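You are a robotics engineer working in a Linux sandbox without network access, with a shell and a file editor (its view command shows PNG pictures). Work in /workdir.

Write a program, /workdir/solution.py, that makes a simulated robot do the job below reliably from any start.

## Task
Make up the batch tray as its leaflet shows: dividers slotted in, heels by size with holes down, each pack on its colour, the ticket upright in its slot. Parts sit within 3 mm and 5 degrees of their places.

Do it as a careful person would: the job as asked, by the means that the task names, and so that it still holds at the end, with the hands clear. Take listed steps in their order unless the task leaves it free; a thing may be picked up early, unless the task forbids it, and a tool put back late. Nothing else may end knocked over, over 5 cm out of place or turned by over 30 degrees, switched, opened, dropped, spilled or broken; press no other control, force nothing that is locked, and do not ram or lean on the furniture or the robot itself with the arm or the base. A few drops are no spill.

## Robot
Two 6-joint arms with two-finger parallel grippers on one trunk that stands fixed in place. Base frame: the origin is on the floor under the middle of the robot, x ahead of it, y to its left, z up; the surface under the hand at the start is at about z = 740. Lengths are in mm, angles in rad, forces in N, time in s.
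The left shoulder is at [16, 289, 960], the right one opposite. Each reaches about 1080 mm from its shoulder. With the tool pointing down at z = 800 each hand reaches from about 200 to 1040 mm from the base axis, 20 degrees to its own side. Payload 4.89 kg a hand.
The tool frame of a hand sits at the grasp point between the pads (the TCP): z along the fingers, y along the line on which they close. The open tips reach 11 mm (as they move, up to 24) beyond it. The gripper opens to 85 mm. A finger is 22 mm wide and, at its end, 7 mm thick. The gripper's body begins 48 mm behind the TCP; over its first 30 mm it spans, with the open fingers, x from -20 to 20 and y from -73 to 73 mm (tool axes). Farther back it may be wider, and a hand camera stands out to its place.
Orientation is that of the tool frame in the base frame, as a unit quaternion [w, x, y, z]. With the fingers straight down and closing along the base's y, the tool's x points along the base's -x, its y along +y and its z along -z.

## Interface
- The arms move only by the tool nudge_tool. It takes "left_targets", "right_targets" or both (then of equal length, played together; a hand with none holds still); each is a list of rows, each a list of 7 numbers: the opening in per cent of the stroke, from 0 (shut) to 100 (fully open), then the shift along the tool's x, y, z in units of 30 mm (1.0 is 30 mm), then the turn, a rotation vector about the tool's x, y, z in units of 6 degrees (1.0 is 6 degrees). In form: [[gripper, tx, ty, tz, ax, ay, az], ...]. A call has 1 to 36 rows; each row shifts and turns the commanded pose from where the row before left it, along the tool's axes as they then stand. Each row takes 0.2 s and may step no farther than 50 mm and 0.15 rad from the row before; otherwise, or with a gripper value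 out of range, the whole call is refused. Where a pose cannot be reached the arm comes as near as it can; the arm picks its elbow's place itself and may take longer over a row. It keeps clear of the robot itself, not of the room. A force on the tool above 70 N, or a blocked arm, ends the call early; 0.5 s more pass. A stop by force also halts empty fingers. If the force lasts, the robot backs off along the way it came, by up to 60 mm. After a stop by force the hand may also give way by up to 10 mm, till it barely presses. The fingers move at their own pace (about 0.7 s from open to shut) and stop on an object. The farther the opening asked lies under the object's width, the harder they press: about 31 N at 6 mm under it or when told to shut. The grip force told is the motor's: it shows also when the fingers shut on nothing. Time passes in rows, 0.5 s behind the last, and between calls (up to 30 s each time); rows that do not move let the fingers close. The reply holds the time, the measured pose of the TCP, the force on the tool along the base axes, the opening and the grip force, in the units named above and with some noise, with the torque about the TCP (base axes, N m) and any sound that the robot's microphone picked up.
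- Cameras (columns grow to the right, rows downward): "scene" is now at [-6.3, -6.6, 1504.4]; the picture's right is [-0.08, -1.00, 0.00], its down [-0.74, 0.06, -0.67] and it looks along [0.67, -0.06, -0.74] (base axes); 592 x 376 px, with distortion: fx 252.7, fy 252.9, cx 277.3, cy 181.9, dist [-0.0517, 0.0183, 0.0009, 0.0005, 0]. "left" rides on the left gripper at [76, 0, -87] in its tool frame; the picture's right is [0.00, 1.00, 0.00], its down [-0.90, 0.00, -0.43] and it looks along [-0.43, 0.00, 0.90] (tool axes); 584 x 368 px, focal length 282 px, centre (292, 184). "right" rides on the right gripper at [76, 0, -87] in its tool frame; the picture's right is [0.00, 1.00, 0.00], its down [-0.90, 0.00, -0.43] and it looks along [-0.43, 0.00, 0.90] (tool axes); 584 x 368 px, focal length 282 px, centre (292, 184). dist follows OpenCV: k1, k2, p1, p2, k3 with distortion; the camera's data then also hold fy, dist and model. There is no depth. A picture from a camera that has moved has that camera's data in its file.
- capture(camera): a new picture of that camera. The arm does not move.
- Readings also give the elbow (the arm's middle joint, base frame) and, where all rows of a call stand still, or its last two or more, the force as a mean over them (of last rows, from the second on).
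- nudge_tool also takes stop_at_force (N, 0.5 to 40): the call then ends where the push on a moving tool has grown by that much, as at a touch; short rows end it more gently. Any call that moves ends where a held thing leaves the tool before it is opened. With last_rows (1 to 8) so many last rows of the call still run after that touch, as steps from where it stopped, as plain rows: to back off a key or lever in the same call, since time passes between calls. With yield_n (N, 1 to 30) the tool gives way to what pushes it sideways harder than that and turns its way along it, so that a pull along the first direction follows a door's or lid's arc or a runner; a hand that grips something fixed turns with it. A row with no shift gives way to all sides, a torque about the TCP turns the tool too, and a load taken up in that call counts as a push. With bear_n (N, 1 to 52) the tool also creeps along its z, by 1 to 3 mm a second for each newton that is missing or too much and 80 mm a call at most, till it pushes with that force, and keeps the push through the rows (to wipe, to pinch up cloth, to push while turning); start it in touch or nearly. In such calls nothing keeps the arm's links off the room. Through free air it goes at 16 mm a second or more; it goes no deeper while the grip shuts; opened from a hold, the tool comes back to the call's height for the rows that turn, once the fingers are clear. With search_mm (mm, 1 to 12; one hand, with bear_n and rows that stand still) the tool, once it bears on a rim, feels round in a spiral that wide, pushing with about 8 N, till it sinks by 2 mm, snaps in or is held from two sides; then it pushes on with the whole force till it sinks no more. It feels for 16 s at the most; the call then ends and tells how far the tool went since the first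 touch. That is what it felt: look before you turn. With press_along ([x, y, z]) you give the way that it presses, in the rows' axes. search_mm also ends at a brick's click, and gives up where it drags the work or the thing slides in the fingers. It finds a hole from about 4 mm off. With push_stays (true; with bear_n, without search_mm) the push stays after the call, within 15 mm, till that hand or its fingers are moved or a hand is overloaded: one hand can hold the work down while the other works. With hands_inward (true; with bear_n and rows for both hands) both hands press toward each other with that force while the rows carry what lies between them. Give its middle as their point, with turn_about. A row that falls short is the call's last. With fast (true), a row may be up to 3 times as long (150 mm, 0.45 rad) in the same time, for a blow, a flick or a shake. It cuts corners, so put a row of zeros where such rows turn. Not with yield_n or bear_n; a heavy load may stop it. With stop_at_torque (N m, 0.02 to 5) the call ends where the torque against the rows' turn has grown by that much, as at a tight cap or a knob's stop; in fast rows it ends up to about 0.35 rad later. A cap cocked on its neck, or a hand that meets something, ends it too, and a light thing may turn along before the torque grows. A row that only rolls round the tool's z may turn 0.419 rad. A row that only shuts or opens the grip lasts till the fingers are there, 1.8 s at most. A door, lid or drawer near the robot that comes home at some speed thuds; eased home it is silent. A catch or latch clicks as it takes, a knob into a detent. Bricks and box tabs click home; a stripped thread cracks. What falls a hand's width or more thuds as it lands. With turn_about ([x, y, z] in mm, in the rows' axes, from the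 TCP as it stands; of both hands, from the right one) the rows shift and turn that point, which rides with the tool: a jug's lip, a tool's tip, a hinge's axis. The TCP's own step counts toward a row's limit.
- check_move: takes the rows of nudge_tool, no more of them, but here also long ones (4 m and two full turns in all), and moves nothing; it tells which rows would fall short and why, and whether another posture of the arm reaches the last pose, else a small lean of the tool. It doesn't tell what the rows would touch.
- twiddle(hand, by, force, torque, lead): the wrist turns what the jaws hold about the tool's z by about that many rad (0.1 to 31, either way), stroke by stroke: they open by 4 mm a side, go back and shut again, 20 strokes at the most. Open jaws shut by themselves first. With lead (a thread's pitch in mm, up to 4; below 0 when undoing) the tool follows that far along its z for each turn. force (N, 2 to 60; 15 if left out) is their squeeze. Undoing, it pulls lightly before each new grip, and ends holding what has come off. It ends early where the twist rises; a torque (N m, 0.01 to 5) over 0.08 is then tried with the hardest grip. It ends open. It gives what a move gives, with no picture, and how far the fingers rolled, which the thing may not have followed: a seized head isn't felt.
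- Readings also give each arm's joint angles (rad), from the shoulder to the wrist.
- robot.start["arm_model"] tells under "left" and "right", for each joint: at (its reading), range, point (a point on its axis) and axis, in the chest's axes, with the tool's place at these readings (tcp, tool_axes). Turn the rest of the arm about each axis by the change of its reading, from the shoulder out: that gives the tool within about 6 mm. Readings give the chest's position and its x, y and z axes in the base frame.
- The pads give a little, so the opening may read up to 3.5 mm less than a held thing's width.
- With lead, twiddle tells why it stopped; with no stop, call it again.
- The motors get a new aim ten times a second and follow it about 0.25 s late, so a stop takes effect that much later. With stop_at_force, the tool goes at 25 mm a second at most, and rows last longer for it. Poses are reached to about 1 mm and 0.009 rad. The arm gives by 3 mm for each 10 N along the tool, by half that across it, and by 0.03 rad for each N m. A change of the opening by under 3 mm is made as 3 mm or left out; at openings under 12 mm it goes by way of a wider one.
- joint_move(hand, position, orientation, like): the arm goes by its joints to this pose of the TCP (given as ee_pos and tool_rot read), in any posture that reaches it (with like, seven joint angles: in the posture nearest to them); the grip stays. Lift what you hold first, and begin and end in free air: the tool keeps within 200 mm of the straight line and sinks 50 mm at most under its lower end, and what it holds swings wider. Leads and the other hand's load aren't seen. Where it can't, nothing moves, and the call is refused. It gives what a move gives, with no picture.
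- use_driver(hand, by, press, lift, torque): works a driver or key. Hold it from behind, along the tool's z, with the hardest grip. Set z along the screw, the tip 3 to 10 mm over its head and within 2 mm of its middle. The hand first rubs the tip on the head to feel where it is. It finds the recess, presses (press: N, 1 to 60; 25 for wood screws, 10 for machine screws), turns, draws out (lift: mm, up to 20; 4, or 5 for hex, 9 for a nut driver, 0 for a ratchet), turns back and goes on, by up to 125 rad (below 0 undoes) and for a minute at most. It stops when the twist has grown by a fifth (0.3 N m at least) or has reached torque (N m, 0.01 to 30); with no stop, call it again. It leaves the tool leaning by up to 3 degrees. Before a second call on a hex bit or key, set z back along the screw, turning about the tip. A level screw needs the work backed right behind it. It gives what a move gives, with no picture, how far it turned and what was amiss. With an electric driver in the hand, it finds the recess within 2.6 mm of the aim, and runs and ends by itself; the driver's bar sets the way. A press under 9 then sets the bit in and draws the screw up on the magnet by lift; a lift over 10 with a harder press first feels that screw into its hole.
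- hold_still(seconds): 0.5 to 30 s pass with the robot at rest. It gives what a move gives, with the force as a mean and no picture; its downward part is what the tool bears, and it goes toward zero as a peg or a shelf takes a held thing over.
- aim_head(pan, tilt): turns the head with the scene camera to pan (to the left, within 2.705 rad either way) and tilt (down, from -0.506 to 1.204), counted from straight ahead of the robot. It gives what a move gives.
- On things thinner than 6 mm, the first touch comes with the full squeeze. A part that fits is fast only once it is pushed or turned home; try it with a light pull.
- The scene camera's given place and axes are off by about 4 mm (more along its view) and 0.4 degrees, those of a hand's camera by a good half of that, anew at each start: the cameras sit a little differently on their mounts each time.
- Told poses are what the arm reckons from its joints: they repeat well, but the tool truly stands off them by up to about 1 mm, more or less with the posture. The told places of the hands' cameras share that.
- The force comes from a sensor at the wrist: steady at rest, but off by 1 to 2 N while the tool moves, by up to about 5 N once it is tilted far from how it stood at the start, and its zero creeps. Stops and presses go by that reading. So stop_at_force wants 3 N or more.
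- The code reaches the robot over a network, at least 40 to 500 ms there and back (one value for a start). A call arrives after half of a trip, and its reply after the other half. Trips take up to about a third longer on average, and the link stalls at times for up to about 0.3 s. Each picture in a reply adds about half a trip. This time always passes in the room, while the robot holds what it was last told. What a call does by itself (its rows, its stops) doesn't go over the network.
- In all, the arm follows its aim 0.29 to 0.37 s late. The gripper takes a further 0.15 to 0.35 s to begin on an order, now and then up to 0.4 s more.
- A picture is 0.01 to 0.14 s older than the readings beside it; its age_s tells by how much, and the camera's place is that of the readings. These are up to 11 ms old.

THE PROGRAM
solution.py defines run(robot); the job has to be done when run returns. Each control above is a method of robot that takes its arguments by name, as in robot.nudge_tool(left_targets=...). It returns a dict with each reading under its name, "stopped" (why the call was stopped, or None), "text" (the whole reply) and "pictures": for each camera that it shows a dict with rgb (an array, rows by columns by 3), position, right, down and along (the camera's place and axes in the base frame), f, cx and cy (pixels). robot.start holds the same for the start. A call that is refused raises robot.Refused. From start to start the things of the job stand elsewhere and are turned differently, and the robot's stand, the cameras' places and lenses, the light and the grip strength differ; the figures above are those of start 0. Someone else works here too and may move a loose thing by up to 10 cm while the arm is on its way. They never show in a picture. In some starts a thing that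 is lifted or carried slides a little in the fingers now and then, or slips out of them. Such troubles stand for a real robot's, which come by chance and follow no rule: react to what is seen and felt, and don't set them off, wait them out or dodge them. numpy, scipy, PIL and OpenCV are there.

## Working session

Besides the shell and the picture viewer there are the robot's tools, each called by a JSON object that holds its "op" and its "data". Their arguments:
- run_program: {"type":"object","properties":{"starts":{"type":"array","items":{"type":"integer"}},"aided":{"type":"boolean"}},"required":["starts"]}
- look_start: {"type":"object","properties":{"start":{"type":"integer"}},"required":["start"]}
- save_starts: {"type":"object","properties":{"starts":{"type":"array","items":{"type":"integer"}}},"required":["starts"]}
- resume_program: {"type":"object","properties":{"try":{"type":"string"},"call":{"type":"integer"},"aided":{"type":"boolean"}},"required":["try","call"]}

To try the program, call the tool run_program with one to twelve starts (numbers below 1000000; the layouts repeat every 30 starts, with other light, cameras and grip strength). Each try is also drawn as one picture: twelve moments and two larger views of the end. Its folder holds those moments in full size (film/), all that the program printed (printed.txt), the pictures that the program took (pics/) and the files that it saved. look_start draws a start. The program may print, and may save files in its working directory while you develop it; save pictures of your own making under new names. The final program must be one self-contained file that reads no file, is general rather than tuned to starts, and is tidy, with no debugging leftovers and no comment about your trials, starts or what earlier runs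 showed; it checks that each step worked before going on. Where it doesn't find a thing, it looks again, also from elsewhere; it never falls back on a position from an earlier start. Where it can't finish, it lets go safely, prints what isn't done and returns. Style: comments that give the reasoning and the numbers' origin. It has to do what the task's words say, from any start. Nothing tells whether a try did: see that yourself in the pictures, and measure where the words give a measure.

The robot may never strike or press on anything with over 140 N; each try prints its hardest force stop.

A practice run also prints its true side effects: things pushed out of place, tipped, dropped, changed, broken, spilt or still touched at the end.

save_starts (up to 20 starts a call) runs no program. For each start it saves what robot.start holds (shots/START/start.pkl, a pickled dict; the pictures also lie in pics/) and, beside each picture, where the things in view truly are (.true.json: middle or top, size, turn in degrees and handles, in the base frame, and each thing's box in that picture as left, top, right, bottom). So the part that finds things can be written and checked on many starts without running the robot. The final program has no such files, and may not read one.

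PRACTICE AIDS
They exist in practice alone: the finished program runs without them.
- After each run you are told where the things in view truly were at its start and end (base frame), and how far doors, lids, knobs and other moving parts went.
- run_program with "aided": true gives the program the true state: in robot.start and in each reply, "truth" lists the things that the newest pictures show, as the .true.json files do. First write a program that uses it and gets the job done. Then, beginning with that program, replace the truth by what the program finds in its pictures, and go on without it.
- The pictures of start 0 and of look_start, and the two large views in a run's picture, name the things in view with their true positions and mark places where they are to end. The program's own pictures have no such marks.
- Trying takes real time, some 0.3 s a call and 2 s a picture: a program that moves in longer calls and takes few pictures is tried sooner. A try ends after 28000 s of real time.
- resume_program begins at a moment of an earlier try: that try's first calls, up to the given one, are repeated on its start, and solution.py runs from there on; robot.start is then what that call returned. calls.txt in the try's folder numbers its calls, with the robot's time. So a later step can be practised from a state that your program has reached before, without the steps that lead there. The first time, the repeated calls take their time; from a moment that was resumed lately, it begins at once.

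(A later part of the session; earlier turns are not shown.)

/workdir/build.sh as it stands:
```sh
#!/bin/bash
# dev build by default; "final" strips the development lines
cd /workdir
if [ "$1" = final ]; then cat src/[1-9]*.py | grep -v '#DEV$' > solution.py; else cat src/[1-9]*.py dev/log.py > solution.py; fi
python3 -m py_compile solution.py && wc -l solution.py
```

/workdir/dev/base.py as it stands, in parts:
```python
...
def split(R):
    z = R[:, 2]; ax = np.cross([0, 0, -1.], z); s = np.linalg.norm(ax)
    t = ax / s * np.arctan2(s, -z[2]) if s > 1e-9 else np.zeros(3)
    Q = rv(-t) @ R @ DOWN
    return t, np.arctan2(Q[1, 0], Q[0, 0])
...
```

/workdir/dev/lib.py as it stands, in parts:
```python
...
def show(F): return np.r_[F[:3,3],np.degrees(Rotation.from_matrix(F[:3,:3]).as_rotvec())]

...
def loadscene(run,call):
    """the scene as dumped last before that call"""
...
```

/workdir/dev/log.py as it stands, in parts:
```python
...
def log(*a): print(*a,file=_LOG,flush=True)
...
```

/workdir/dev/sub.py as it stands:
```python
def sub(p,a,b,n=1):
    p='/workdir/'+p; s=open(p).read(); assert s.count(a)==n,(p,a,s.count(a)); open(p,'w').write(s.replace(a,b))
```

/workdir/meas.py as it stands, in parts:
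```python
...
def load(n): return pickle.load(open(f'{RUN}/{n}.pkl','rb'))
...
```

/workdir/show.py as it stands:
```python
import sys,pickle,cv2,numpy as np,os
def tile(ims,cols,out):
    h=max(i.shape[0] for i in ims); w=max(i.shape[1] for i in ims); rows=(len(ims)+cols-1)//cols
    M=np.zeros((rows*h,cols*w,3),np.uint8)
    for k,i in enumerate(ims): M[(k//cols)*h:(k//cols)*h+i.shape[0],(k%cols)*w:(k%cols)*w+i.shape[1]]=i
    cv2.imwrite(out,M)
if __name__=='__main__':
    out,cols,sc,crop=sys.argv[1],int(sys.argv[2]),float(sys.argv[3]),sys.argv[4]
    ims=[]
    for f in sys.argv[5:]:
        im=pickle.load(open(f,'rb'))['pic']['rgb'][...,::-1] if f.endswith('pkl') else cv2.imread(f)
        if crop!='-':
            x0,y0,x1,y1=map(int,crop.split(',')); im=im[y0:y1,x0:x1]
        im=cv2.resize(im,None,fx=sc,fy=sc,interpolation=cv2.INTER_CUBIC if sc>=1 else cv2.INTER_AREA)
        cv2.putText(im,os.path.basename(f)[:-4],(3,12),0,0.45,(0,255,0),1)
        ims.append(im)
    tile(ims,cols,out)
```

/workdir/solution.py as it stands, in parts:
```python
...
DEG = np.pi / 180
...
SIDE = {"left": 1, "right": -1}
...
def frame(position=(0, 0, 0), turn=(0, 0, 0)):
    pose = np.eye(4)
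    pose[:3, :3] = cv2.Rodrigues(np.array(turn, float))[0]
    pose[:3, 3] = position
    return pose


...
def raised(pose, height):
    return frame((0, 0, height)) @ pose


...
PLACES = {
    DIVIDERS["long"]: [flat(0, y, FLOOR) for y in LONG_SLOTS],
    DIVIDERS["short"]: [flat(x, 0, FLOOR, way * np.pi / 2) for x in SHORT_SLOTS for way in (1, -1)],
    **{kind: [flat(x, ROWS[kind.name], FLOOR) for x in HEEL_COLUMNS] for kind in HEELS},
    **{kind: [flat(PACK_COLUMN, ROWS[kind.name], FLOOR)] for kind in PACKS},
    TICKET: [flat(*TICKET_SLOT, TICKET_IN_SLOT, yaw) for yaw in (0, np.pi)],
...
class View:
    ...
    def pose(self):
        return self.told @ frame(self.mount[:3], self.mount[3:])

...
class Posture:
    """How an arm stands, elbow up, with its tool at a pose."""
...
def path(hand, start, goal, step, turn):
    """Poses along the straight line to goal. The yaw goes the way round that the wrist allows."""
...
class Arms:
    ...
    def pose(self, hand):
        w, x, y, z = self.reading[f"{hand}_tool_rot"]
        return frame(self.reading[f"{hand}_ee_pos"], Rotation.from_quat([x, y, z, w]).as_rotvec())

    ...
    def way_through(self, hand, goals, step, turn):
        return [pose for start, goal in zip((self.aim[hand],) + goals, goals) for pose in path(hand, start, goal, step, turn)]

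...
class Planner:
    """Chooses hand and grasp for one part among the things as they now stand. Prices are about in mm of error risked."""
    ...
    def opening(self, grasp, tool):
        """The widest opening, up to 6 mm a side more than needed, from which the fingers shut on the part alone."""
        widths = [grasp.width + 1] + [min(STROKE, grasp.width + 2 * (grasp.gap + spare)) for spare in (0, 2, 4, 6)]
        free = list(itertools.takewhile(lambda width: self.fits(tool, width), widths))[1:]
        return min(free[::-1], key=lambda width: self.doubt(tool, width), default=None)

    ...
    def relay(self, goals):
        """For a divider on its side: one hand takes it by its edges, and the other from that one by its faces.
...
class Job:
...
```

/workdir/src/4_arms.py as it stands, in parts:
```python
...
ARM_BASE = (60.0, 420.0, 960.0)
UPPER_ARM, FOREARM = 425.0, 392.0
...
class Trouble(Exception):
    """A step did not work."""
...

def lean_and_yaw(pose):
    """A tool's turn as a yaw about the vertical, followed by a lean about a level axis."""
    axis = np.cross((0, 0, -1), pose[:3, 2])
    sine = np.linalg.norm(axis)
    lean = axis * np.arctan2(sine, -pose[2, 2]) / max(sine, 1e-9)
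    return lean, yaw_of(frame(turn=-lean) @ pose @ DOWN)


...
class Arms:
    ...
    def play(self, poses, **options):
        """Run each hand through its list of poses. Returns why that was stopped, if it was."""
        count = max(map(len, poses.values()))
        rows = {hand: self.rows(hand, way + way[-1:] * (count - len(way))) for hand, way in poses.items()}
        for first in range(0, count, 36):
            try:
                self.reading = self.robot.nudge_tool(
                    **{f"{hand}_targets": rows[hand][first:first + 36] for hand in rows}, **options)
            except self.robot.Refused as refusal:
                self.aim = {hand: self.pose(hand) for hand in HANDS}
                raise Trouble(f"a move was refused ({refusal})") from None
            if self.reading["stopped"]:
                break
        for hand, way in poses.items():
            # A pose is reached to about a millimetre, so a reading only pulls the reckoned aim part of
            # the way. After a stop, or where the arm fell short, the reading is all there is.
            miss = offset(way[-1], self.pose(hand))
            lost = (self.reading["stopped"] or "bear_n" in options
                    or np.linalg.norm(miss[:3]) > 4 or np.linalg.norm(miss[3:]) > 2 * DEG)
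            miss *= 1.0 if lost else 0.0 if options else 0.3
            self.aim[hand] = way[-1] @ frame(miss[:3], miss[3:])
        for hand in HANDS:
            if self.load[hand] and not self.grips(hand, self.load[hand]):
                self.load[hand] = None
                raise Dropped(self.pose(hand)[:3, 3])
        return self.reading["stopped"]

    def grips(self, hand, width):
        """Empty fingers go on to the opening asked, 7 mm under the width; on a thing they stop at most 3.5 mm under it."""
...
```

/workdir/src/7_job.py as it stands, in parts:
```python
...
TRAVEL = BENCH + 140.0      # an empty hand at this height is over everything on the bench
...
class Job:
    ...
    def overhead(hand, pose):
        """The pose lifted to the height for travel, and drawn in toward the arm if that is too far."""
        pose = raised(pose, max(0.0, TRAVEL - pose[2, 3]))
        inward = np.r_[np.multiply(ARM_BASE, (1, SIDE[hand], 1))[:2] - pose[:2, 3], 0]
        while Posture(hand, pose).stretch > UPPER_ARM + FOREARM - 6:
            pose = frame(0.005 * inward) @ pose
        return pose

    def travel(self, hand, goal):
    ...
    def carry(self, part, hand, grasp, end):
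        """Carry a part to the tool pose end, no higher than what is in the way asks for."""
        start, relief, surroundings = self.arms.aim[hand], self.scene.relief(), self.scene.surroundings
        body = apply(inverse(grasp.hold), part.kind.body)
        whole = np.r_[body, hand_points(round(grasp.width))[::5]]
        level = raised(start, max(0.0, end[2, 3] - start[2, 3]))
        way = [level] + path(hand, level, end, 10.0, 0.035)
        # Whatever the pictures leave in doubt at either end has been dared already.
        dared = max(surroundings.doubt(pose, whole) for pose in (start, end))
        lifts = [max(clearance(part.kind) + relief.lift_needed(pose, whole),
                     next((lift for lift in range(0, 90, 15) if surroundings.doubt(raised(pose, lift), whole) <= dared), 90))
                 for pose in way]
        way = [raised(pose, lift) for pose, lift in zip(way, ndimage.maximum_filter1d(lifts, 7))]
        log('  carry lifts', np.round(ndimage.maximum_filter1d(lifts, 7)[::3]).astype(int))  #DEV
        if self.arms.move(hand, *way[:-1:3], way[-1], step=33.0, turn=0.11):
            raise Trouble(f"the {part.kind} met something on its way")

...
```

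```bash
cd /workdir && cat src/5_scene.py; cat dev/drop.py dev/log.py dev/d.sh dev/s.sh
```

```text
# ------------------------------------------------------------------------------------ scene

SURE = 0.68         # a thing's own model agrees by 0.8 to 1, one of the next size by 0.6 at most
YAW_STEP = {"heel": 15 * DEG, "pack": 6 * DEG, "divider": 2 * DEG}      # 4 to 7 mm at the ends


class Relief:
    """Heights over the bench, on a grid of cell mm."""

    ORIGIN, EXTENT = np.array([200.0, -800.0]), np.array([1100, 1600])

    def __init__(self, cell=1):
        self.cell, self.heights = cell, np.zeros(self.EXTENT[::-1] // cell, np.uint8)

    def draw(self, tops):
        """Add things by their upper outlines, each a millimetre wider for the error of sight and hand."""
        for top in sorted(tops, key=lambda top: top[:, 2].max()):
            polygon = [np.round((top[:, :2] - self.ORIGIN) * 16).astype(np.int32)]
            height = int(max(0, round(top[:, 2].max() - BENCH)))
            cv2.fillPoly(self.heights, polygon, height, shift=4)
            cv2.polylines(self.heights, polygon, True, height, 2, shift=4)
        return self

    def cells(self, points):
        cells = np.clip(np.round((points[..., :2] - self.ORIGIN) / self.cell).astype(int), 0, self.EXTENT // self.cell - 1)
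        return cells[..., 1], cells[..., 0]

    def depths(self, points):
        """How far under the surface each point lies."""
        return BENCH + self.heights[self.cells(points)] - points[:, 2]

    def lift_needed(self, pose, points):
        return float(self.depths(apply(pose, points)).max())


class Surroundings(Relief):
    """The things that are no part of the job, as far as pictures from several sides can tell.

    Where a pixel shows the bench or a known thing, its whole ray is free of them. What no picture
    clears that way, and has more of the same under it, is taken for solid.
    """

    def __init__(self, views, known):
        super().__init__(cell=4)
        masks = [self.bench_pixels(view, known) for view in views]
        grid = level_grid(self.ORIGIN + (self.EXTENT - self.cell) / 2, (self.EXTENT - self.cell) / 2, self.cell, BENCH)

        def cleared(height):
            return np.any([view.sample(view.project(grid + (0, 0, height))[0], mask) for view, mask in zip(views, masks)], 0)

        # The bench's front edge is where its colour begins, going away from the robot.
        middle = np.abs(grid[:, 0, 1]) < 400
        bench = ndimage.binary_opening(cleared(0)[middle], np.ones((3, 5)))
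        slope, start = stats.siegelslopes(grid[0, bench.argmax(1), 0] - self.cell / 2, grid[middle, 0, 1])
        _, self.edge = fit(views, Model().trace([(0, -500, 0), (0, 500, 0)], OUTLINE, 5.0, closed=False),
                           flat(start, 0, BENCH, -slope), spread=(10, 0, 0, 0, 0, 0.01), reaches=(8, 6, 4, 3, 2, 1))
        log('edge', start, slope, _, show(self.edge))  #DEV
        self.brink = self.inland(grid) < -20        # the cells that are well beyond it
        solid = ndimage.binary_opening(~cleared(4) & (self.inland(grid) > 20))
        # Low down it may overhang its foot by up to 28 mm, as a label does that sticks out of a printer.
        within = ndimage.distance_transform_edt(~solid) * self.cell <= 28
        for height in range(4, 255, 10):
            unseen = ~cleared(height)
            solid = ndimage.binary_dilation(solid, iterations=2, mask=unseen & within & (height < 100)) & unseen
            self.heights[solid] = min(255, height + 8)

    @staticmethod
    def bench_pixels(view, known):
        """Wood, tape and board are about as warm in colour as the bench; steel, plastic and paper are not."""
        usual = np.median(view.colours(level_grid((700, 0), (200, 520), 10, BENCH).reshape(-1, 3)), 0)
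        red, green, blue = np.moveaxis(np.log((cv2.GaussianBlur(view.image, (0, 0), 0.8) + 8) / (usual + 8)), 2, 0)
        mask = ((red - blue > -0.2) & (red - green < 0.2)).astype(np.uint8)
        for points in known:
            view.paint(mask, points, 1, margin=4)
        # The drawings on the leaflets have the same colours, but they are islands.
        _, labels, boxes, _ = cv2.connectedComponentsWithStats(cv2.erode(mask & view.free, np.ones((3, 3))))
        return ((labels > 0) & (boxes[labels, 4] > 5000)).astype(np.uint8)

    def inland(self, points):
        """How far behind the bench's front edge points lie."""
        return apply(inverse(self.edge), points)[..., 0]

    def doubt(self, pose, points):
        """The share of the points that may be in a strange thing."""
        points = apply(pose, points)
        return float(np.mean(self.depths(points) > np.maximum(0, BENCH + 1 - points[:, 2])))


class Part:
    def __init__(self, kind):
        self.kind = kind
        self.pose = None        # while it is in a hand or has to be looked for
        self.near = None        # a point near which to look for it
        self.home = None        # where it last stood in its holder or lay on the bench
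        self.shunned = []       # tool poses at which the hand met something on the way to it
        self.slides = 0         # how often it has been slid since it was last lifted
        self.ruled_out = []     # points round which it was looked for in vain

    def lose(self, near):
        self.pose, self.near = None, near


class Scene:
    """What is known of the things on the bench."""

    def __init__(self, tray):
        self.tray, self.rack, self.stand, self.surroundings = tray, None, None, None
        kinds = 2 * list(DIVIDERS.values()) + 2 * HEELS + PACKS + [TICKET]
        self.parts = [Part(kind) for kind in kinds]

    def over_tray(self, pose):
        x, y = (inverse(self.tray) @ pose)[:2, 3]
        return abs(x) < INSIDE[0] + WALL and -INSIDE[1] - WALL < y < TICKET_SLOT[1] + 4

    def known(self, without=None):
        return [part for part in self.parts if part.pose is not None and part is not without]

    def contents(self):
        return [part for part in self.known() if self.over_tray(part.pose)]

    def tray_model(self):
        return tray_model([(part.kind, inverse(self.tray) @ part.pose) for part in self.contents()])

    def move_tray(self, tray):
        for part in self.contents():
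            part.pose = tray @ inverse(self.tray) @ part.pose
        self.tray = tray

    def settle(self, part, pose):
        """Note where a part is. If it stands as it did at first, its holder is there too."""
        part.pose, part.ruled_out = pose, []
        if is_level(pose) and abs(pose[2, 3] - BENCH - part.kind.rest) < 1 and not self.over_tray(pose):
            part.home = pose
            if part.kind is TICKET:
                self.stand = raised(pose, -TICKET_IN_STAND)

    def tops(self, without=None):
        """The upper outlines of all known things but one."""
        x, y = INSIDE
        tray = [(rectangle(x, y), FLOOR), (rectangle(38.5, 7) + TICKET_SLOT, RIM)]
        for way in (1, -1):
            tray += [(rectangle(WALL / 2, y + WALL) + (way * (x + WALL / 2), 0), RIM),
                     (rectangle(x, WALL / 2) + (0, way * (y + WALL / 2)), RIM)]
            # The ribs that hold the dividers' ends.
            tray += [(rectangle(6.4, 2.7) + (slot, way * (y - 2.7)), RIM) for slot in SHORT_SLOTS]
            tray += [(rectangle(2.7, 6.4) + (way * (x - 2.7), slot), RIM) for slot in LONG_SLOTS]
        rack = [(rectangle(12, 55) + (95, 0), 15), (rectangle(12, 55) - (95, 0), 15), (rectangle(83, 8), 5)]
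        stand = [(rectangle(30, 20), 8), (rectangle(22, 7), 22)]
        tops = [apply(pose, at_height(*shape)) for pose, shapes in ((self.tray, tray), (self.rack, rack), (self.stand, stand))
                if pose is not None for shape in shapes]
        for part in self.known(without):
            heights = np.linspace(part.kind.height, 0, 1 if is_level(part.pose) else 8)
            tops += [apply(part.pose, at_height(part.kind.outline, z)) for z in heights]
        return tops

    def relief(self, without=None):
        return Relief().draw(self.tops(without))

    def resting_places(self, part):
        """Level spots with room all round, on the bench or on the tray's floor, where a part can wait."""
        if part.kind is TICKET:
            return []
        relief, outline = self.relief(without=part), grown(part.kind.outline, 5.0)
        ring = along(np.r_[outline, outline[:1]], 3.0)[0]
        room = at_height(np.r_[ring, ring / 2], 0)
        columns = HEEL_COLUMNS + (0, 45, PACK_COLUMN, 119) + tuple(way * x for x in range(220, 420, 45) for way in (1, -1))
        places = []
        for x, y, yaw in itertools.product(columns, (-78, 0, 78, 195), np.arange(0, 360, 45) * DEG):
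            pose = self.tray @ flat(x, y, 0, yaw)
            points = apply(pose, room)
            ground = relief.depths(points)
            if (np.ptp(ground) < 0.5 and ground.max() < FLOOR + 0.5 and self.surroundings.inland(points).min() > 10
                    and not self.surroundings.doubt(pose, room)):
                places.append(raised(pose, ground.max()))
        return places

    # ---- finding parts in pictures

    def best_sighting(self, part, views, poses, **options):
        """The best fit from those starting poses that is no other part and no drawing on a leaflet."""
        kind = part.kind
        taken = [(other.pose @ other.kind.middle)[:3, 3] for other in self.known(without=part)]
        siblings = [other for other in HEELS + PACKS if other.family == kind.family and other is not kind]
        relief = self.relief(without=part)
        fits = [fit(views, kind.model(pose), pose, least=0.5, **options) for pose in poses]
        for score, pose in sorted(fits, key=lambda result: -result[0]):
            middle = (pose @ kind.middle)[:3, 3]
            if (score > 0 and all(np.linalg.norm(middle - point) > 9 for point in taken)
                    and all(np.linalg.norm((middle - point)[:2]) > 10 for point in part.ruled_out)
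                    and np.mean(relief.depths(apply(pose, kind.body)) > 4) < 0.6
                    and not (self.surroundings and self.surroundings.doubt(pose, kind.body) > 0.6)
                    and all(fit(views, other.upright, pose, least=0.5, **options)[0] < score for other in siblings)):
                return score, pose
        return 0.0, None

    def sighting(self, part, views, poses, **options):
        """A divider's long edges fit anywhere along it and any way round, so its ends and notches get a second round."""
        kind = part.kind
        score, pose = self.best_sighting(part, views, poses, **options)
        if not (score and kind.family == "divider"):
            return score, pose
        turns = [(0, 0, 0), (0, 0, np.pi)] + [(np.pi, 0, 0), (0, np.pi, 0)] * (kind.model(pose) is not kind.upright)
        poses = [pose @ kind.middle @ frame((x, 0, 0), turn) @ inverse(kind.middle) for x in range(-60, 61, 5) for turn in turns]
        return self.best_sighting(part, views, poses, **options)

    def find_upright(self, part, sweep):
        """Look for a part that stands on the bench or in its holder as at first, or on the tray's floor."""
        kind, views = part.kind, sweep.views
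        if kind is TICKET:
            spots = [spot for spot in yellow_spots(views, [kind.rest + 32]) if sweep.covers(spot)]
            # It is the same on both faces, so half a turn covers all ways for it to stand.
            edges = sweep.likeliest(kind.upright, frame((0, 0, BENCH + kind.rest)), np.arange(-180, 0, 6) * DEG, count=60)
            poses = [pose for _, pose in edges if any(distance(pose, frame(spot)) < 45 for spot in spots)]
            poses += [flat(x, y, BENCH + kind.rest, yaw * DEG) for x, y, _ in spots for yaw in range(-165, 0, 30)]
            poses.append(self.tray @ PLACES[TICKET][0])
            score, pose = self.best_sighting(part, views, poses, spread=STANDING, reaches=(12, 8, 5, 3, 2, 1))
            return score, kind.straightened(pose) if score else None
        yaws, poses = np.arange(0, 2 * np.pi, YAW_STEP[kind.family]), []
        for z in {0, kind.rest, FLOOR}:
            poses += [pose for _, pose in sweep.likeliest(kind.upright, frame((0, 0, BENCH + z)), yaws, count=14)
                      if z in ((FLOOR,) if self.over_tray(pose) else (0, kind.rest))]
        return self.sighting(part, views, poses)

    def find_tumbled(self, part, sweep):
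        """Look for a part that has fallen, and may lie aslant on other things."""
        kind, relief, found = part.kind, self.relief(without=part), []
        if kind is TICKET:
            found = yellow_cards(sweep.views, [spot for spot in yellow_spots(sweep.views, range(2, 60, 7)) if sweep.covers(spot)])
            # Flat on the bench it can be burnt out to white by a glare, but there its outline is plain.
            found += [(1 + score, card @ TICKET_ON_CARD) for score, card in
                      sweep.likeliest(CARD.upright, frame((0, 0, BENCH)), np.arange(0, 180, 8) * DEG, count=8)]
        else:
            if kind.family == "divider":        # too long to slope much along its length
                turns = [pitched(pitch * DEG) @ frame(turn=(roll * DEG, 0, 0))
                         for pitch in (0, -3, 3, -6, 6, -10, 10) for roll in (0, 90, -90, 50, -50, 130, -130)]
            else:
                turns = [frame()] + [frame(turn=tilt * DEG * np.array([np.cos(way), np.sin(way), 0]))
                                     for tilt in (15, 30, 48) for way in np.arange(0, 360, 45) * DEG]
            yaws = np.arange(0, 2 * np.pi, YAW_STEP[kind.family])
            for turn, height in itertools.product(turns, range(1, int(RIM) + 1, 9)):
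                stance = turn @ inverse(kind.middle)
                stance = raised(stance, BENCH + height - apply(stance, kind.body)[:, 2].min())
                found += sweep.likeliest(kind.model(turn), stance, yaws, count=2, most_points=45)
        # It can neither be sunk in other things nor float over them.
        poses = []
        for _, pose in sorted(found, key=lambda result: -result[0]):
            depths = relief.depths(apply(pose, kind.body))
            if np.mean(depths > 7) < 0.3 and depths.max() > -9:
                poses.append(pose)
        score, pose = self.sighting(part, sweep.views, poses[:50], spread=TUMBLED, reaches=(6, 4, 3, 2, 1, 1))
        return score, top_up(sweep.views, pose) if score and kind is TICKET else pose

# ---- emulated drops (development only)
DROP={'divider':1}      # family -> how many times
ONLY=('divider',)
ROWS_AT=(0,1,2,3,4,5,6,8,11)
_carry=Job.carry; _count=collections.Counter(); _sab=[None]
def _dropping(self,part,hand,grasp,end):
    f=part.kind.family
    if _count[id(part)]<DROP.get(f,0):
        _count[id(part)]+=1
        _sab[0]=ROWS_AT[int(abs(self.scene.tray[0,3]*1000+self.arms.reading['clock']*10))%len(ROWS_AT)]
    return _carry(self,part,hand,grasp,end)
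Job.carry=_dropping
_get=_Spy.__getattr__
def _getattr(s,name):
    call=_get(s,name)
    if name!='nudge_tool' or _sab[0] is None: return call
    def sab(**k):
        n=_sab[0]; _sab[0]=None
        for key in k:
            if key.endswith('targets'):
                n=min(n,max(0,len(k[key])-3)); rows=(k[key]+[k[key][-1][:1]+[0]*6]*3)[:n+3]
                k[key]=[[min(100,r[0]+(22 if i>=n else 0))]+r[1:] for i,r in enumerate(rows)]
        log('  EMULATED DROP at row',n)
        return call(**k)
    return sab
_Spy.__getattr__=_getattr
_steps=Job.steps
Job.steps=lambda self:[s for s in _steps(self) if s[0].kind.family in ONLY]

# ---- development wrapper (not part of the solution)
import pickle as _pickle
np.set_printoptions(suppress=True, precision=2, linewidth=200)
def show(F): return np.r_[F[:3,3],np.degrees(Rotation.from_matrix(F[:3,:3]).as_rotvec())]
def showd(a,b): return offset(a,b)/[1,1,1,DEG,DEG,DEG]
_LOG=open('log.txt','w')
def log(*a): print(*a,file=_LOG,flush=True)
class _Spy:
    def __init__(s,r): s.r=r; s.start=r.start; s.Refused=r.Refused; s.n=0; s.last=r.start; s.truth=r.start.get('truth')
    def __getattr__(s,name):
        def call(**k):
            out=getattr(s.r,name)(**k); s.n+=1; s.truth=out.get('truth',s.truth)
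            if name=='capture':
                h=k['camera']; log(f'  #{s.n} picture {h}')
                _pickle.dump(dict(pic={a:b for a,b in out['pictures'][h].items() if a!='rgb'},hand=h,truth=out.get('truth'),read={a:b for a,b in s.last.items() if a!='pictures'}),open(f'p{s.n:03d}.pkl','wb'))
            elif 'clock' in out:
                s.last=out
                if out['stopped'] or 'heard' in out['text'] or 'sound' in out['text']: log(f'  #{s.n} t={out["clock"]} stopped:',out['stopped'],[l for l in out['text'].split('\n') if 'heard' in l or 'sound' in l])
            return out
        return call
def true_error(arms,kind,pose):
    T=arms.robot.truth
    if not T: return ''
    c=pose@frame((0,0,kind.height/2))
    L=[t for t in T if all(w in t['name'] for w in str(kind).split()) and 'stand' not in t['name']]
    if not L: return 'TRUE unseen'
    t=min(L,key=lambda t:np.linalg.norm(c[:3,3]-t['centre']))
    d=c[:3,:3].T@(t['centre']-c[:3,3])
    return 'TRUE-est %s yaw %.1f tilt %s'%(np.round(d,1),wrap(t['yaw']*DEG-yaw_of(c))/DEG,t['tilt'])
_run=run
def run(robot): _run(_Spy(robot))
def dump(job,part):
    s=job.scene; u=s.surroundings
    _pickle.dump(dict(tray=s.tray,rack=s.rack,stand=s.stand,sur=u and (u.heights,u.edge),mount=job.arms.mount,index=s.parts.index(part),
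        parts=[(p.pose,p.near,p.home) for p in s.parts]),open(f's{job.arms.robot.n:03d}.pkl','wb'))
#!/bin/bash
# compact story of the drops in a run: d.sh NNN [start]
for f in /workdir/runs/$1_start${2:-*}/log.txt; do echo "== $(basename $(dirname $f))"
awk '/EMULATED|left the tool/{on=1} /DONE/{if(on)printf " DONE\n"; on=0}
 on&&/^(long|short|large|medium|small|red|white|grey|ticket)/{printf " | %s", (k==$1)?"":$1; k=$1}
 !on&&/^(long|short|large|medium|small|red|white|grey|ticket)/{k=$1; nm=$1}
 /EMULATED/{printf "%s drop%s:", nm, $5} /left the tool/{printf " SLIP"}
 on&&/upright/{for(i=2;i<=NF;i++) if($i+0==$i){printf " u%s",$i; break}} on&&/tumbled/{printf " t%s",$2}
 on&&/found/{gsub(/[][]/," "); printf " (%s %s %s y%s t%s)",$3,$4,$5,$7,$9}
 on&&/  plan/{printf " %s-%s %s",$2,substr($3,1,1),$5} on&&/make room/{printf " ROOM"} on&&/rescue at/{printf " rescue"} on&&/  leg/{printf " leg"} on&&/  under/{printf " scoop:%s",$2}
 on&&/  look/{if($2<0.7)printf " look%s",$2} on&&/seated/{printf " seat%s",$2} on&&/  slide/{printf " slide"}
 /TROUBLE/&&!/left the fingers/{$1=""; printf " [%s]",substr($0,2,42)} /FAILED/{printf "\n%s\n",$0} /FINAL/{print}' $f | cut -c1-${3:-420}; done
#!/bin/bash
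# summary without the plain one-shot successes
python3 /workdir/dev/sum.py $1 | cut -c1-${2:-240} | awk '!/^(long|short|large|medium|small|red|white|grey|ticket).*:( P-[lr] [0-9.]+\/[0-9.]+)( fall[0-9.]+ left[0-9.]+)?( \|  slide)? OK/' | grep -v '^ *$' | grep -v '>>END'
```

```bash
cd /workdir && ls runs/024* runs/023_start135 | head -80; cat runs/024*/printed.txt | head -40; sed -n 38,50p runs/023_start135/calls.txt | cut -c1-400; grep -n "" runs/023_start135/log.txt | sed -n 20,70p | cut -c1-220
```

```text
runs/023_start135:
cal.pickle
calls.txt
film
film.png
log.txt
p002.pkl
p003.pkl
p005.pkl
p006.pkl
p008.pkl
p009.pkl
p012.pkl
p014.pkl
p016.pkl
p019.pkl
p021.pkl
p023.pkl
p025.pkl
p032.pkl
p034.pkl
p036.pkl
p039.pkl
p052.pkl
p054.pkl
p056.pkl
p059.pkl
p072.pkl
p074.pkl
p076.pkl
p079.pkl
p092.pkl
p094.pkl
p096.pkl
p099.pkl
p112.pkl
p114.pkl
p116.pkl
p118.pkl
p133.pkl
p142.pkl
p145.pkl
p153.pkl
p155.pkl
p157.pkl
p160.pkl
p166.pkl
p175.pkl
p177.pkl
p184.pkl
p186.pkl
p188.pkl
p191.pkl
p197.pkl
p206.pkl
p209.pkl
p217.pkl
p219.pkl
p221.pkl
p223.pkl
p229.pkl
p238.pkl
p240.pkl
p242.pkl
p244.pkl
pics
printed.txt
s023.pkl
s030.pkl
s036.pkl
s049.pkl
s056.pkl
s069.pkl
s076.pkl
s089.pkl
s096.pkl
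s109.pkl
s116.pkl
s142.pkl
s150.pkl
100 11 every row is in reach
60 11 every row is in reach
0 13 every row is in reach
38 117.5 s nudge_tool
39 117.5 s capture
40 119.0 s nudge_tool
41 123.2 s nudge_tool
42 125.5 s nudge_tool
43 126.9 s nudge_tool
44 128.5 s nudge_tool
45 133.9 s nudge_tool
46 139.9 s nudge_tool
47 141.4 s nudge_tool
48 143.0 s nudge_tool
49 144.6 s nudge_tool
50 149.1 s nudge_tool
20:  small heel 0.9 [924.2  357.13  95.18]
21:  red pack 0.94 [ 800.88 -374.76   66.45]
22:  white pack 0.94 [1005.84 -334.15  -30.22]
23:  grey pack 0.89 [ 664.31 -380.38  177.25]
24:  ticket 0.82 [928.97   4.83 -87.98]
25:edge 546.0 0.0 0.9659159914022539 [550.18   0.   740.     0.     0.     0.01]
26:long divider t=40.1 at [815.94 241.08 746.     0.     0.    -2.16] off [-284.77  121.05    0.      0.      0.     77.61]
27:  plan Plan left price 5.1 grasp 0.0 to [ 0. 39.  6. -0.]
28:  #25 picture left
29:  look 0.78 [-0.19  0.05  0.13] TRUE-est [0.2 0.9 0. ] yaw 0.0 tilt 0
30:  grip 4.0 of 4.0 opening 22 [0.1, 0.2, 0.7]
31:  carry lifts [ 0  0 45 90 90 90 35  0  0  0  0  0  0  0]
32:  EMULATED DROP at row 8
33:  #30 t=77.3 stopped: None ['heard: thud']
34:TROUBLE the part has left the fingers
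35:  #32 picture left
36:  #34 picture left
37:  #36 picture left
38:  upright long divider 0.65 [769.16 152.4  746.     0.     0.    -2.08]
39:  tumbled 0.98 [786.43 121.96 769.6  -80.98  34.84 -37.12]
40:  found TRUE-est [0.8 0.4 1.5] yaw 0.5 tilt 90
41:long divider t=86.4 at [786.43 121.96 769.6  -80.98  34.84 -37.12] off [-172.78   70.86   23.6   -83.55  -24.92   26.79]
42:  plan Relay right price 14.0 grasp 4.3 to [ -81.75 -116.33  182.22   75.36]
43:  #39 picture right
44:  look 0.99 [-0.26 -0.41 -0.01] TRUE-est [1.  0.8 0.1] yaw 0.5 tilt 90
45:  grip 22.1 of 22.0 opening 39 [0.3, 0.2, -0.2]
46:  carry lifts [0 0 0 0 0 0 0 0 0 0 0 0 0 0 0 0]
47:TROUBLE the left hand did not get where it should
48:  #46 t=139.9 stopped: stopped in row 28 (right hand): the force on the tool changed by as much as was asked; the commanded pose now lies on the row's line, as far along as the tool got []
49:  #52 picture left
50:  #54 picture left
51:  #56 picture left
52:  upright long divider 0.7 [769.05 152.47 746.     0.     0.    -2.07]
53:  tumbled 0.98 [784.95 120.21 769.78 -81.83  35.09 -36.81]
54:  found TRUE-est [-0.1  0.4  1.6] yaw 0.3 tilt 90
55:long divider t=158.8 at [784.95 120.21 769.78 -81.83  35.09 -36.81] off [-171.32   69.09   23.78  -84.38  -25.28   26.75]
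56:  plan Relay right price 14.1 grasp 4.3 to [ -81.75 -116.33  182.22   75.36]
57:  #59 picture right
58:  look 0.99 [-0.37 -0.43 -0.02] TRUE-est [0.3 0.8 0.2] yaw 0.3 tilt 90
59:  grip 22.1 of 22.0 opening 35 [0.7, 0.3, 0.3]
60:  carry lifts [0 0 0 0 0 0 0 0 0 0 0 0 0 0 0 0]
61:TROUBLE the left hand did not get where it should
62:  #66 t=210.7 stopped: stopped in row 26 (right hand): the force on the tool changed by as much as was asked; the commanded pose now lies on the row's line, as far along as the tool got []
63:  #72 picture left
64:  #74 picture left
65:  #76 picture left
66:  upright long divider 0.7 [769.17 152.48 746.     0.     0.    -2.08]
67:  tumbled 0.97 [783.67 119.49 769.91 -82.01  35.22 -36.84]
68:  found TRUE-est [0.3 0.5 1.6] yaw 0.4 tilt 90
69:long divider t=229.9 at [783.67 119.49 769.91 -82.01  35.22 -36.84] off [-170.84   67.7    23.91  -84.59  -25.29   26.65]
70:  plan Relay right price 14.1 grasp 4.3 to [ -81.75 -116.33  182.22   75.36]
```

```bash
cd /workdir && tail -30 solution.py; cat dev/lib.py | head -70; ls runs | tail -8
```

```text
                h=k['camera']; log(f'  #{s.n} picture {h}')
                _pickle.dump(dict(pic={a:b for a,b in out['pictures'][h].items() if a!='rgb'},hand=h,truth=out.get('truth'),read={a:b for a,b in s.last.items() if a!='pictures'}),open(f'p{s.n:03d}.pkl','wb'))
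            elif 'clock' in out:
                s.last=out
                if out['stopped'] or 'heard' in out['text'] or 'sound' in out['text']: log(f'  #{s.n} t={out["clock"]} stopped:',out['stopped'],[l for l in out['text'].split('\n') if 'heard' in l or 'sound' in l])
            return out
        return call
def true_error(arms,kind,pose):
    T=arms.robot.truth
    if not T: return ''
    c=pose@frame((0,0,kind.height/2))
    L=[t for t in T if all(w in t['name'] for w in str(kind).split()) and 'stand' not in t['name']]
    if not L: return 'TRUE unseen'
    t=min(L,key=lambda t:np.linalg.norm(c[:3,3]-t['centre']))
    d=c[:3,:3].T@(t['centre']-c[:3,3])
    return 'TRUE-est %s yaw %.1f tilt %s'%(np.round(d,1),wrap(t['yaw']*DEG-yaw_of(c))/DEG,t['tilt'])
_run=run
def run(robot): _run(_Spy(robot))
def dump(job,part):
    s=job.scene; u=s.surroundings
    _pickle.dump(dict(tray=s.tray,rack=s.rack,stand=s.stand,sur=u and (u.heights,u.edge),mount=job.arms.mount,index=s.parts.index(part),
        parts=[(p.pose,p.near,p.home) for p in s.parts]),open(f's{job.arms.robot.n:03d}.pkl','wb'))

B=np.array([[-1.0, 0.0, 1.2246467991473532e-16, 568.0], [-8.659560562354932e-17, 0.7071067811865476, -0.7071067811865475, 14.420296871503787], [-8.659560562354934e-17, -0.7071067811865475, -0.7071067811865476, 944.4202968715039], [0.0, 0.0, 0.0, 1.0]])
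def run(robot):
    job=Job(robot); arms=job.arms; h="left"
    for back in (100,60,0):
        goal=B@frame((0,0,-back))
        rows=arms.rows(h,arms.way_through(h,(goal,),45.0,0.14))
        print(back,len(rows),robot.check_move(left_targets=rows)["text"][:600])
import glob,pickle,sys,os,time,json
for _f in sorted(glob.glob('/workdir/src/[0-9]*.py')): exec(compile(open(_f).read(),_f,'exec'))
def log(*a): pass
sys.path.insert(0,'/workdir')
from show import tile
np.set_printoptions(suppress=True,precision=2,linewidth=200)
def toolpose(read,h):
    q=read[h+'_tool_rot']; return frame(read[h+'_ee_pos'],Rotation.from_quat([q[1],q[2],q[3],q[0]]).as_rotvec())
def loadview(f,mounts):
    d=pickle.load(open(f,'rb')); h=d['hand']; v=View(h,d['pic'],mounts[h]); v.hand=h; v.read=d['read']; v.rgb=d['pic']['rgb']; v.name=os.path.basename(f)
    for k in HANDS:
        T=toolpose(d['read'],k)
        for b in finger_bodies(d['read'][k+'_gripper_width'])+(HAND_BODIES if k!=h else []): v.hide(apply(T,b))
    return v
def overlay(v,items,sc=2,mask=True):
    im=cv2.resize(np.ascontiguousarray(v.rgb[...,::-1]),None,fx=sc,fy=sc,interpolation=cv2.INTER_CUBIC)
    if mask:
        cs,_=cv2.findContours(cv2.resize(v.free,None,fx=sc,fy=sc,interpolation=0),cv2.RETR_LIST,cv2.CHAIN_APPROX_SIMPLE); cv2.drawContours(im,cs,-1,(255,128,0),1)
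    for model,pose in items:
        m=Match(v,model,pose,2.5)
        found,clear,scale,keep=m.off,m.clear,m.scale,m.seen
        uv=v.project(apply(pose,model.points[keep]))[0]
        for p,f,c,s in zip(uv,found,clear,scale):
            ok=c>.3 and abs(f)<max(.8,.8*s)
            cv2.circle(im,tuple(int(x) for x in np.round(((p+.5)*sc-.5)*8)),7,(0,200,0) if ok else (255,0,255),-1,cv2.LINE_AA,3)
    cv2.putText(im,v.name,(3,12),0,.45,(0,255,0),1)
    return im
def show(F): return np.r_[F[:3,3],np.degrees(Rotation.from_matrix(F[:3,:3]).as_rotvec())]

def truth_pose(t):
    F=flat(*t['centre'][:2],BENCH,t['yaw']*DEG)
    return F@frame((0,-7,0)) if 'tray' in t['name'] else F

def loadrun(run,mounts=None):
    """{call number: View} of a run with the spy wrapper"""
    ps=sorted(glob.glob(run+'/p[0-9]*.pkl'),key=lambda f:int(os.path.basename(f)[1:-4]))
    out={}
    js=[(f,json.load(open(f))) for f in sorted(glob.glob(run+'/pics/*.json'),key=lambda f:int(os.path.basename(f).split('_')[0])) if 'true' not in f and not os.path.basename(f).startswith('000_')]
    k=0
    for f in ps:
        d=pickle.load(open(f,'rb')); h=d['hand']
        while not (js[k][0].endswith(h+'.json') and np.allclose(js[k][1].get('position',js[k][1].get('pos')),d['pic']['position'],atol=0.2)): k+=1
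        d['pic']['rgb']=cv2.imread(js[k][0][:-5]+'.png')[...,::-1]; png=js[k][0][:-5]+'.png'; k+=1
        v=View(h,d['pic'],np.zeros(6) if mounts is None else mounts[h]); v.read=d['read']; v.rgb=d['pic']['rgb']; v.name=os.path.basename(f); v.truth=d['truth']; v.png=png
        v.tool={k_:toolpose(d['read'],k_) for k_ in HANDS}
        for k_ in HANDS:
            for b in finger_bodies(d['read'][k_+'_gripper_width'])+(HAND_BODIES if k_!=h else []): v.hide(apply(v.tool[k_],b))
        out[int(os.path.basename(f)[1:-4])]=v
    return out
def showd(a,b): return offset(a,b)/[1,1,1,DEG,DEG,DEG]

def loadscene(run,call):
    """the scene as dumped last before that call"""
    f=max((f for f in glob.glob(run+'/s[0-9]*.pkl') if int(f.split('/s')[-1][:-4])<=call),key=lambda f:int(f.split('/s')[-1][:-4]))
    d=pickle.load(open(f,'rb')); s=Scene(d['tray']); s.rack,s.stand=d['rack'],d['stand']
    if d['sur']:
        s.surroundings=u=Surroundings.__new__(Surroundings); u.cell=4; u.heights,u.edge=d['sur']
        if np.size(u.edge)==2: u.edge=flat(u.edge[1],0,BENCH,-u.edge[0])
        u.brink=u.inland(level_grid(u.ORIGIN + (u.EXTENT - 4) / 2, (u.EXTENT - 4) / 2, 4, BENCH))<-20
    for p,(pose,near,home) in zip(s.parts,d['parts']): p.pose,p.near,p.home=pose,near,home
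    return s,s.parts[d['index']],d['mount']
022_start129
022_start131
023_start135
023_start136
023_start137
023_start138
023_start139
024_start135
```

```bash
cd /workdir && cat > t25.py <<'EOF'
exec(open('dev/lib.py').read())
s,part,m=loadscene('runs/023_start135',37)
P=Planner(s,part)
goals=[(0,s.tray@PLACES[part.kind][0])]
r=P.relay(goals+[(20,part.home)])
print(r.hand,show(r.goal),show(r.grasp.hold))
a=raised(part.pose@r.grasp.take,20); b=r.goal@r.grasp.hold
print(show(a),show(b))
lev=raised(a,b[2,3]-a[2,3])
for p in [a,lev]+path(r.hand,lev,b,30,0.11):
    q=Posture(r.hand,p); print(show(p),round(q.stretch),round(q.roll,2),round(q.heading,2),round(q.radius))
np.save('/tmp/way.npy',np.array([a,lev,b]))
EOF
python3 t25.py; ./build.sh; cat >> solution.py <<EOF

W=np.array($(python3 -c "import numpy as np;print(np.load('/tmp/way.npy').tolist())"))
def run(robot):
    job=Job(robot); arms=job.arms; h="right"
    arms.opening[h]=15.0
    print(show(arms.pose(h)), robot.start['right_joint angles'])
    rows=arms.rows(h,arms.way_through(h,(W[1],W[2]),33.0,0.11))
    print(len(rows),robot.check_move(right_targets=rows)["text"][:900])
    r=robot.nudge_tool(right_targets=rows)
    print(r['text'][:1200]); print(r['stopped'])
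EOF
```

```text
right [580.    -7.78 922.22 -45.     0.     0.  ] [ 63.76 -19.24  11.     0.   127.28 127.28]
[837.39  82.39 809.44  70.4  164.01   5.55] [643.76 -13.6  943.6    0.   166.3   68.88]
[837.39  82.39 809.44  70.4  164.01   5.55] 804 -1.23 0.42 910
[837.39  82.39 943.6   70.4  164.01   5.55] 829 -1.23 0.42 910
[824.49  75.99 943.6   66.29 166.73   9.52] 809 -1.17 0.41 890
[ 811.58   69.59  943.6   -61.56 -167.9   -13.52] 789 -1.1 0.4 870
[ 798.67   63.19  943.6   -56.62 -168.38  -17.54] 769 -1.04 0.38 850
[ 785.76   56.79  943.6   -51.71 -168.75  -21.61] 749 -0.97 0.37 830
[ 772.85   50.39  943.6   -46.84 -169.03  -25.72] 729 -0.91 0.35 811
[ 759.94   43.99  943.6   -41.99 -169.2   -29.87] 709 -0.84 0.33 792
[ 747.03   37.59  943.6   -37.19 -169.27  -34.06] 690 -0.78 0.32 773
[ 734.12   31.19  943.6   -32.41 -169.24  -38.3 ] 670 -0.71 0.3 754
[ 721.21   24.8   943.6   -27.67 -169.12  -42.57] 650 -0.65 0.28 735
[ 708.3    18.4   943.6   -22.97 -168.89  -46.87] 630 -0.58 0.27 717
[ 695.4    12.    943.6   -18.3  -168.57  -51.21] 611 -0.51 0.25 699
[ 682.49    5.6   943.6   -13.67 -168.15  -55.58] 592 -0.45 0.23 681
[ 669.58   -0.8   943.6    -9.07 -167.63  -59.99] 572 -0.38 0.21 664
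[ 656.67   -7.2   943.6    -4.52 -167.01  -64.42] 553 -0.31 0.19 646
[643.76 -13.6  943.6    0.   166.3   68.88] 535 -0.24 0.17 629
2132 solution.py
```

{"op": "resume_program", "data": {"try": "023_start135", "call": 43}}

```text
start 135: the program ran to its end; ended at 128 s after 2 calls; force stops 0; side effects: bt long0 is still touched; picture: runs/025_start135/film.png
truly, at the start (base frame, mm): wooden batch tray middle [717.0, -66.0, 754.0], turned -80.0 degrees; small bare heel middle [604.0, -464.0, 748.0], turned 86.0 degrees; small bare heel middle [925.0, 359.0, 748.0], turned 95.0 degrees; banded pack of grey covers middle [665.0, -379.0, 751.0], turned 177.0 degrees; medium bare heel middle [605.0, 241.0, 749.0], turned 89.0 degrees; medium bare heel middle [677.0, -512.0, 749.0], turned -49.0 degrees; banded pack of white covers middle [1006.0, -334.0, 751.0], turned -30.0 degrees; large bare heel middle [863.0, -510.0, 751.0], turned -104.0 degrees; large bare heel middle [718.0, 403.0, 751.0], turned 147.0 degrees; banded pack of red covers middle [801.0, -374.0, 751.0], turned 67.0 degrees; long divider middle [816.0, 242.0, 757.0], turned -2.0 degrees; short divider middle [814.0, 182.0, 757.0], turned -2.0 degrees; long divider middle [815.0, 212.0, 757.0], turned -2.0 degrees; short divider middle [813.0, 152.0, 757.0], turned -2.0 degrees; yellow batch ticket middle [929.0, 5.0, 775.0], turned -88.0 degrees; feed plate middle [710.0, -610.0, 761.0], turned 0.0 degrees
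truly, at the end (base frame, mm): wooden batch tray middle [717.0, -66.0, 754.0], turned -80.0 degrees; small bare heel middle [604.0, -464.0, 748.0], turned 86.0 degrees; small bare heel middle [925.0, 359.0, 748.0], turned 95.0 degrees; medium bare heel middle [605.0, 241.0, 749.0], turned 89.0 degrees; medium bare heel middle [677.0, -512.0, 749.0], turned -49.0 degrees; banded pack of white covers middle [1006.0, -334.0, 751.0], turned -30.0 degrees; large bare heel middle [863.0, -510.0, 751.0], turned -104.0 degrees; large bare heel middle [718.0, 403.0, 751.0], turned 147.0 degrees; banded pack of red covers middle [801.0, -374.0, 751.0], turned 67.0 degrees; long divider middle [792.0, 128.0, 887.0], turned -46.0 degrees; short divider middle [814.0, 182.0, 757.0], turned -2.0 degrees; long divider middle [815.0, 212.0, 757.0], turned -2.0 degrees; short divider middle [813.0, 152.0, 757.0], turned -2.0 degrees; yellow batch ticket middle [931.0, 5.0, 775.0], turned -88.0 degrees; divider rack middle [815.0, 197.0, 747.0], turned -92.0 degrees; ticket stand middle [929.0, 5.0, 751.0], turned -88.0 degrees
[837.9   83.3  809.5   70.34 164.48   5.19] [0.422, 1.316, 0.0, 0.309, 1.681, 1.545, 1.232]
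20 right hand would fall short: row 4, 5 (row 4: joint 3 at its end (1 is at the shoulder); short by 10.0 mm and 0.0 rad; another posture of the arm reaches the last pose)
clock: 128.4
left_ee_pos: [449.8, 520.0, 1100.3]
left_tool_rot: [0.0, -0.002, 1.0, -0.001]
left_ft_force: [0.4, -0.2, 0.1]
left_ft_torque: [0.05, 0.07, 0.0]
left_gripper_width: 84.8
left_finger_force: 0.1
left_joint angles: [-0.592, -0.265, 0.0, 1.908, 1.641, 1.571, -0.586]
left_elbow: [-29.1, 351.9, 1370.0]
right_ee_pos: [834.6, 82.3, 906.9]
right_tool_rot: [0.015, 0.394, 0.919, 0.032]
right_ft_force: [0.3, 0.4, -0.5]
right_ft_torque: [-0.06, 0.01, 0.0]
right_gripper_width: 22.1
right_finger_force: 27.8
right_joint angles: [0.424, 1.335, 0.0, 0.023, 1.426, 1.55, 1.234]
right_elbow: [434.1, -244.0, 1058.9]
right hand out of reach, approached as far as the arm can: row 4 (row 4: joint 3 at its end (1 is at the shoulder); short by 10.0 mm and 0.0 rad)
right joints allow a turn about the tool's z of: [1.745, -4.189]
chest position: [0.2, 0.1, 959.8]
chest axes: [[1.0, 0.0, 0.0], [0.0, 1.0, 0.0], [0.0, 0.0, 1.0]]
head pan, tilt: [-0.105, 0.768]
None
```

```bash
cd /workdir && cat > /tmp/e.py <<'EOF'
exec(open('dev/sub.py').read())
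sub('src/4_arms.py','''def lean_and_yaw(pose):''','''def drawn_in(hand, pose):
    """The pose, shifted toward the arm's base as far as it has to be for the arm to reach it."""
    inward = np.r_[np.multiply(ARM_BASE, (1, SIDE[hand], 1))[:2] - pose[:2, 3], 0]
    while Posture(hand, pose).stretch > UPPER_ARM + FOREARM - 6:
        pose = frame(0.002 * inward) @ pose
    return pose


def lean_and_yaw(pose):''')
sub('src/4_arms.py','''            if self.reading["stopped"]:
                break
''','''            # A row that falls short ends the call too, but only the text tells of it.
            stop = self.reading["stopped"] or ("out of reach" if "out of reach" in self.reading["text"] else None)
            if stop:
                break
''')
sub('src/4_arms.py','''            lost = (self.reading["stopped"] or "bear_n" in options
                    or np.linalg.norm(miss[:3]) > 4 or np.linalg.norm(miss[3:]) > 2 * DEG)
''','''            lost = stop or "bear_n" in options or np.linalg.norm(miss[:3]) > 4 or np.linalg.norm(miss[3:]) > 2 * DEG
''')
sub('src/4_arms.py','''        return self.reading["stopped"]

    def grips''','''        return stop

    def grips''')
sub('src/7_job.py','''        """The pose lifted to the height for travel, and drawn in toward the arm if that is too far."""
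        pose = raised(pose, max(0.0, TRAVEL - pose[2, 3]))
        inward = np.r_[np.multiply(ARM_BASE, (1, SIDE[hand], 1))[:2] - pose[:2, 3], 0]
        while Posture(hand, pose).stretch > UPPER_ARM + FOREARM - 6:
            pose = frame(0.005 * inward) @ pose
        return pose
''','''        return drawn_in(hand, raised(pose, max(0.0, TRAVEL - pose[2, 3])))
''')
sub('src/7_job.py','''        way = [raised(pose, lift) for pose, lift in zip(way, ndimage.maximum_filter1d(lifts, 7))]
''','''        way = [drawn_in(hand, raised(pose, lift)) for pose, lift in zip(way, ndimage.maximum_filter1d(lifts, 7))]
''')
sub('src/7_job.py','''            raise Trouble(f"the {part.kind} met something on its way")''','''            raise Trouble(f"the {part.kind} was held up on its way")''')
sub('dev/log.py','''                if out['stopped'] or''','''                if 'out of reach' in out['text']: log(f'  #{s.n} SHORT',[l for l in out['text'].split('\\n') if 'out of reach' in l])
                if out['stopped'] or''')
EOF
python3 /tmp/e.py; grep -rn "out of reach" runs/017*/printed.txt | head -3
sed -i "s/^DROP=.*/DROP={'ticket':1}/; s/^ONLY=.*/ONLY=('divider','heel','pack','ticket')/" dev/drop.py; ./build.sh && cat dev/drop.py >> solution.py; grep -n "^DROP\|^ONLY\|^ROWS_AT" solution.py
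```

```text
2137 solution.py
2140:DROP={'ticket':1}
2141:ONLY=('divider','heel','pack','ticket')
2142:ROWS_AT=(0,1,2,3,4,5,6,8,11)
```

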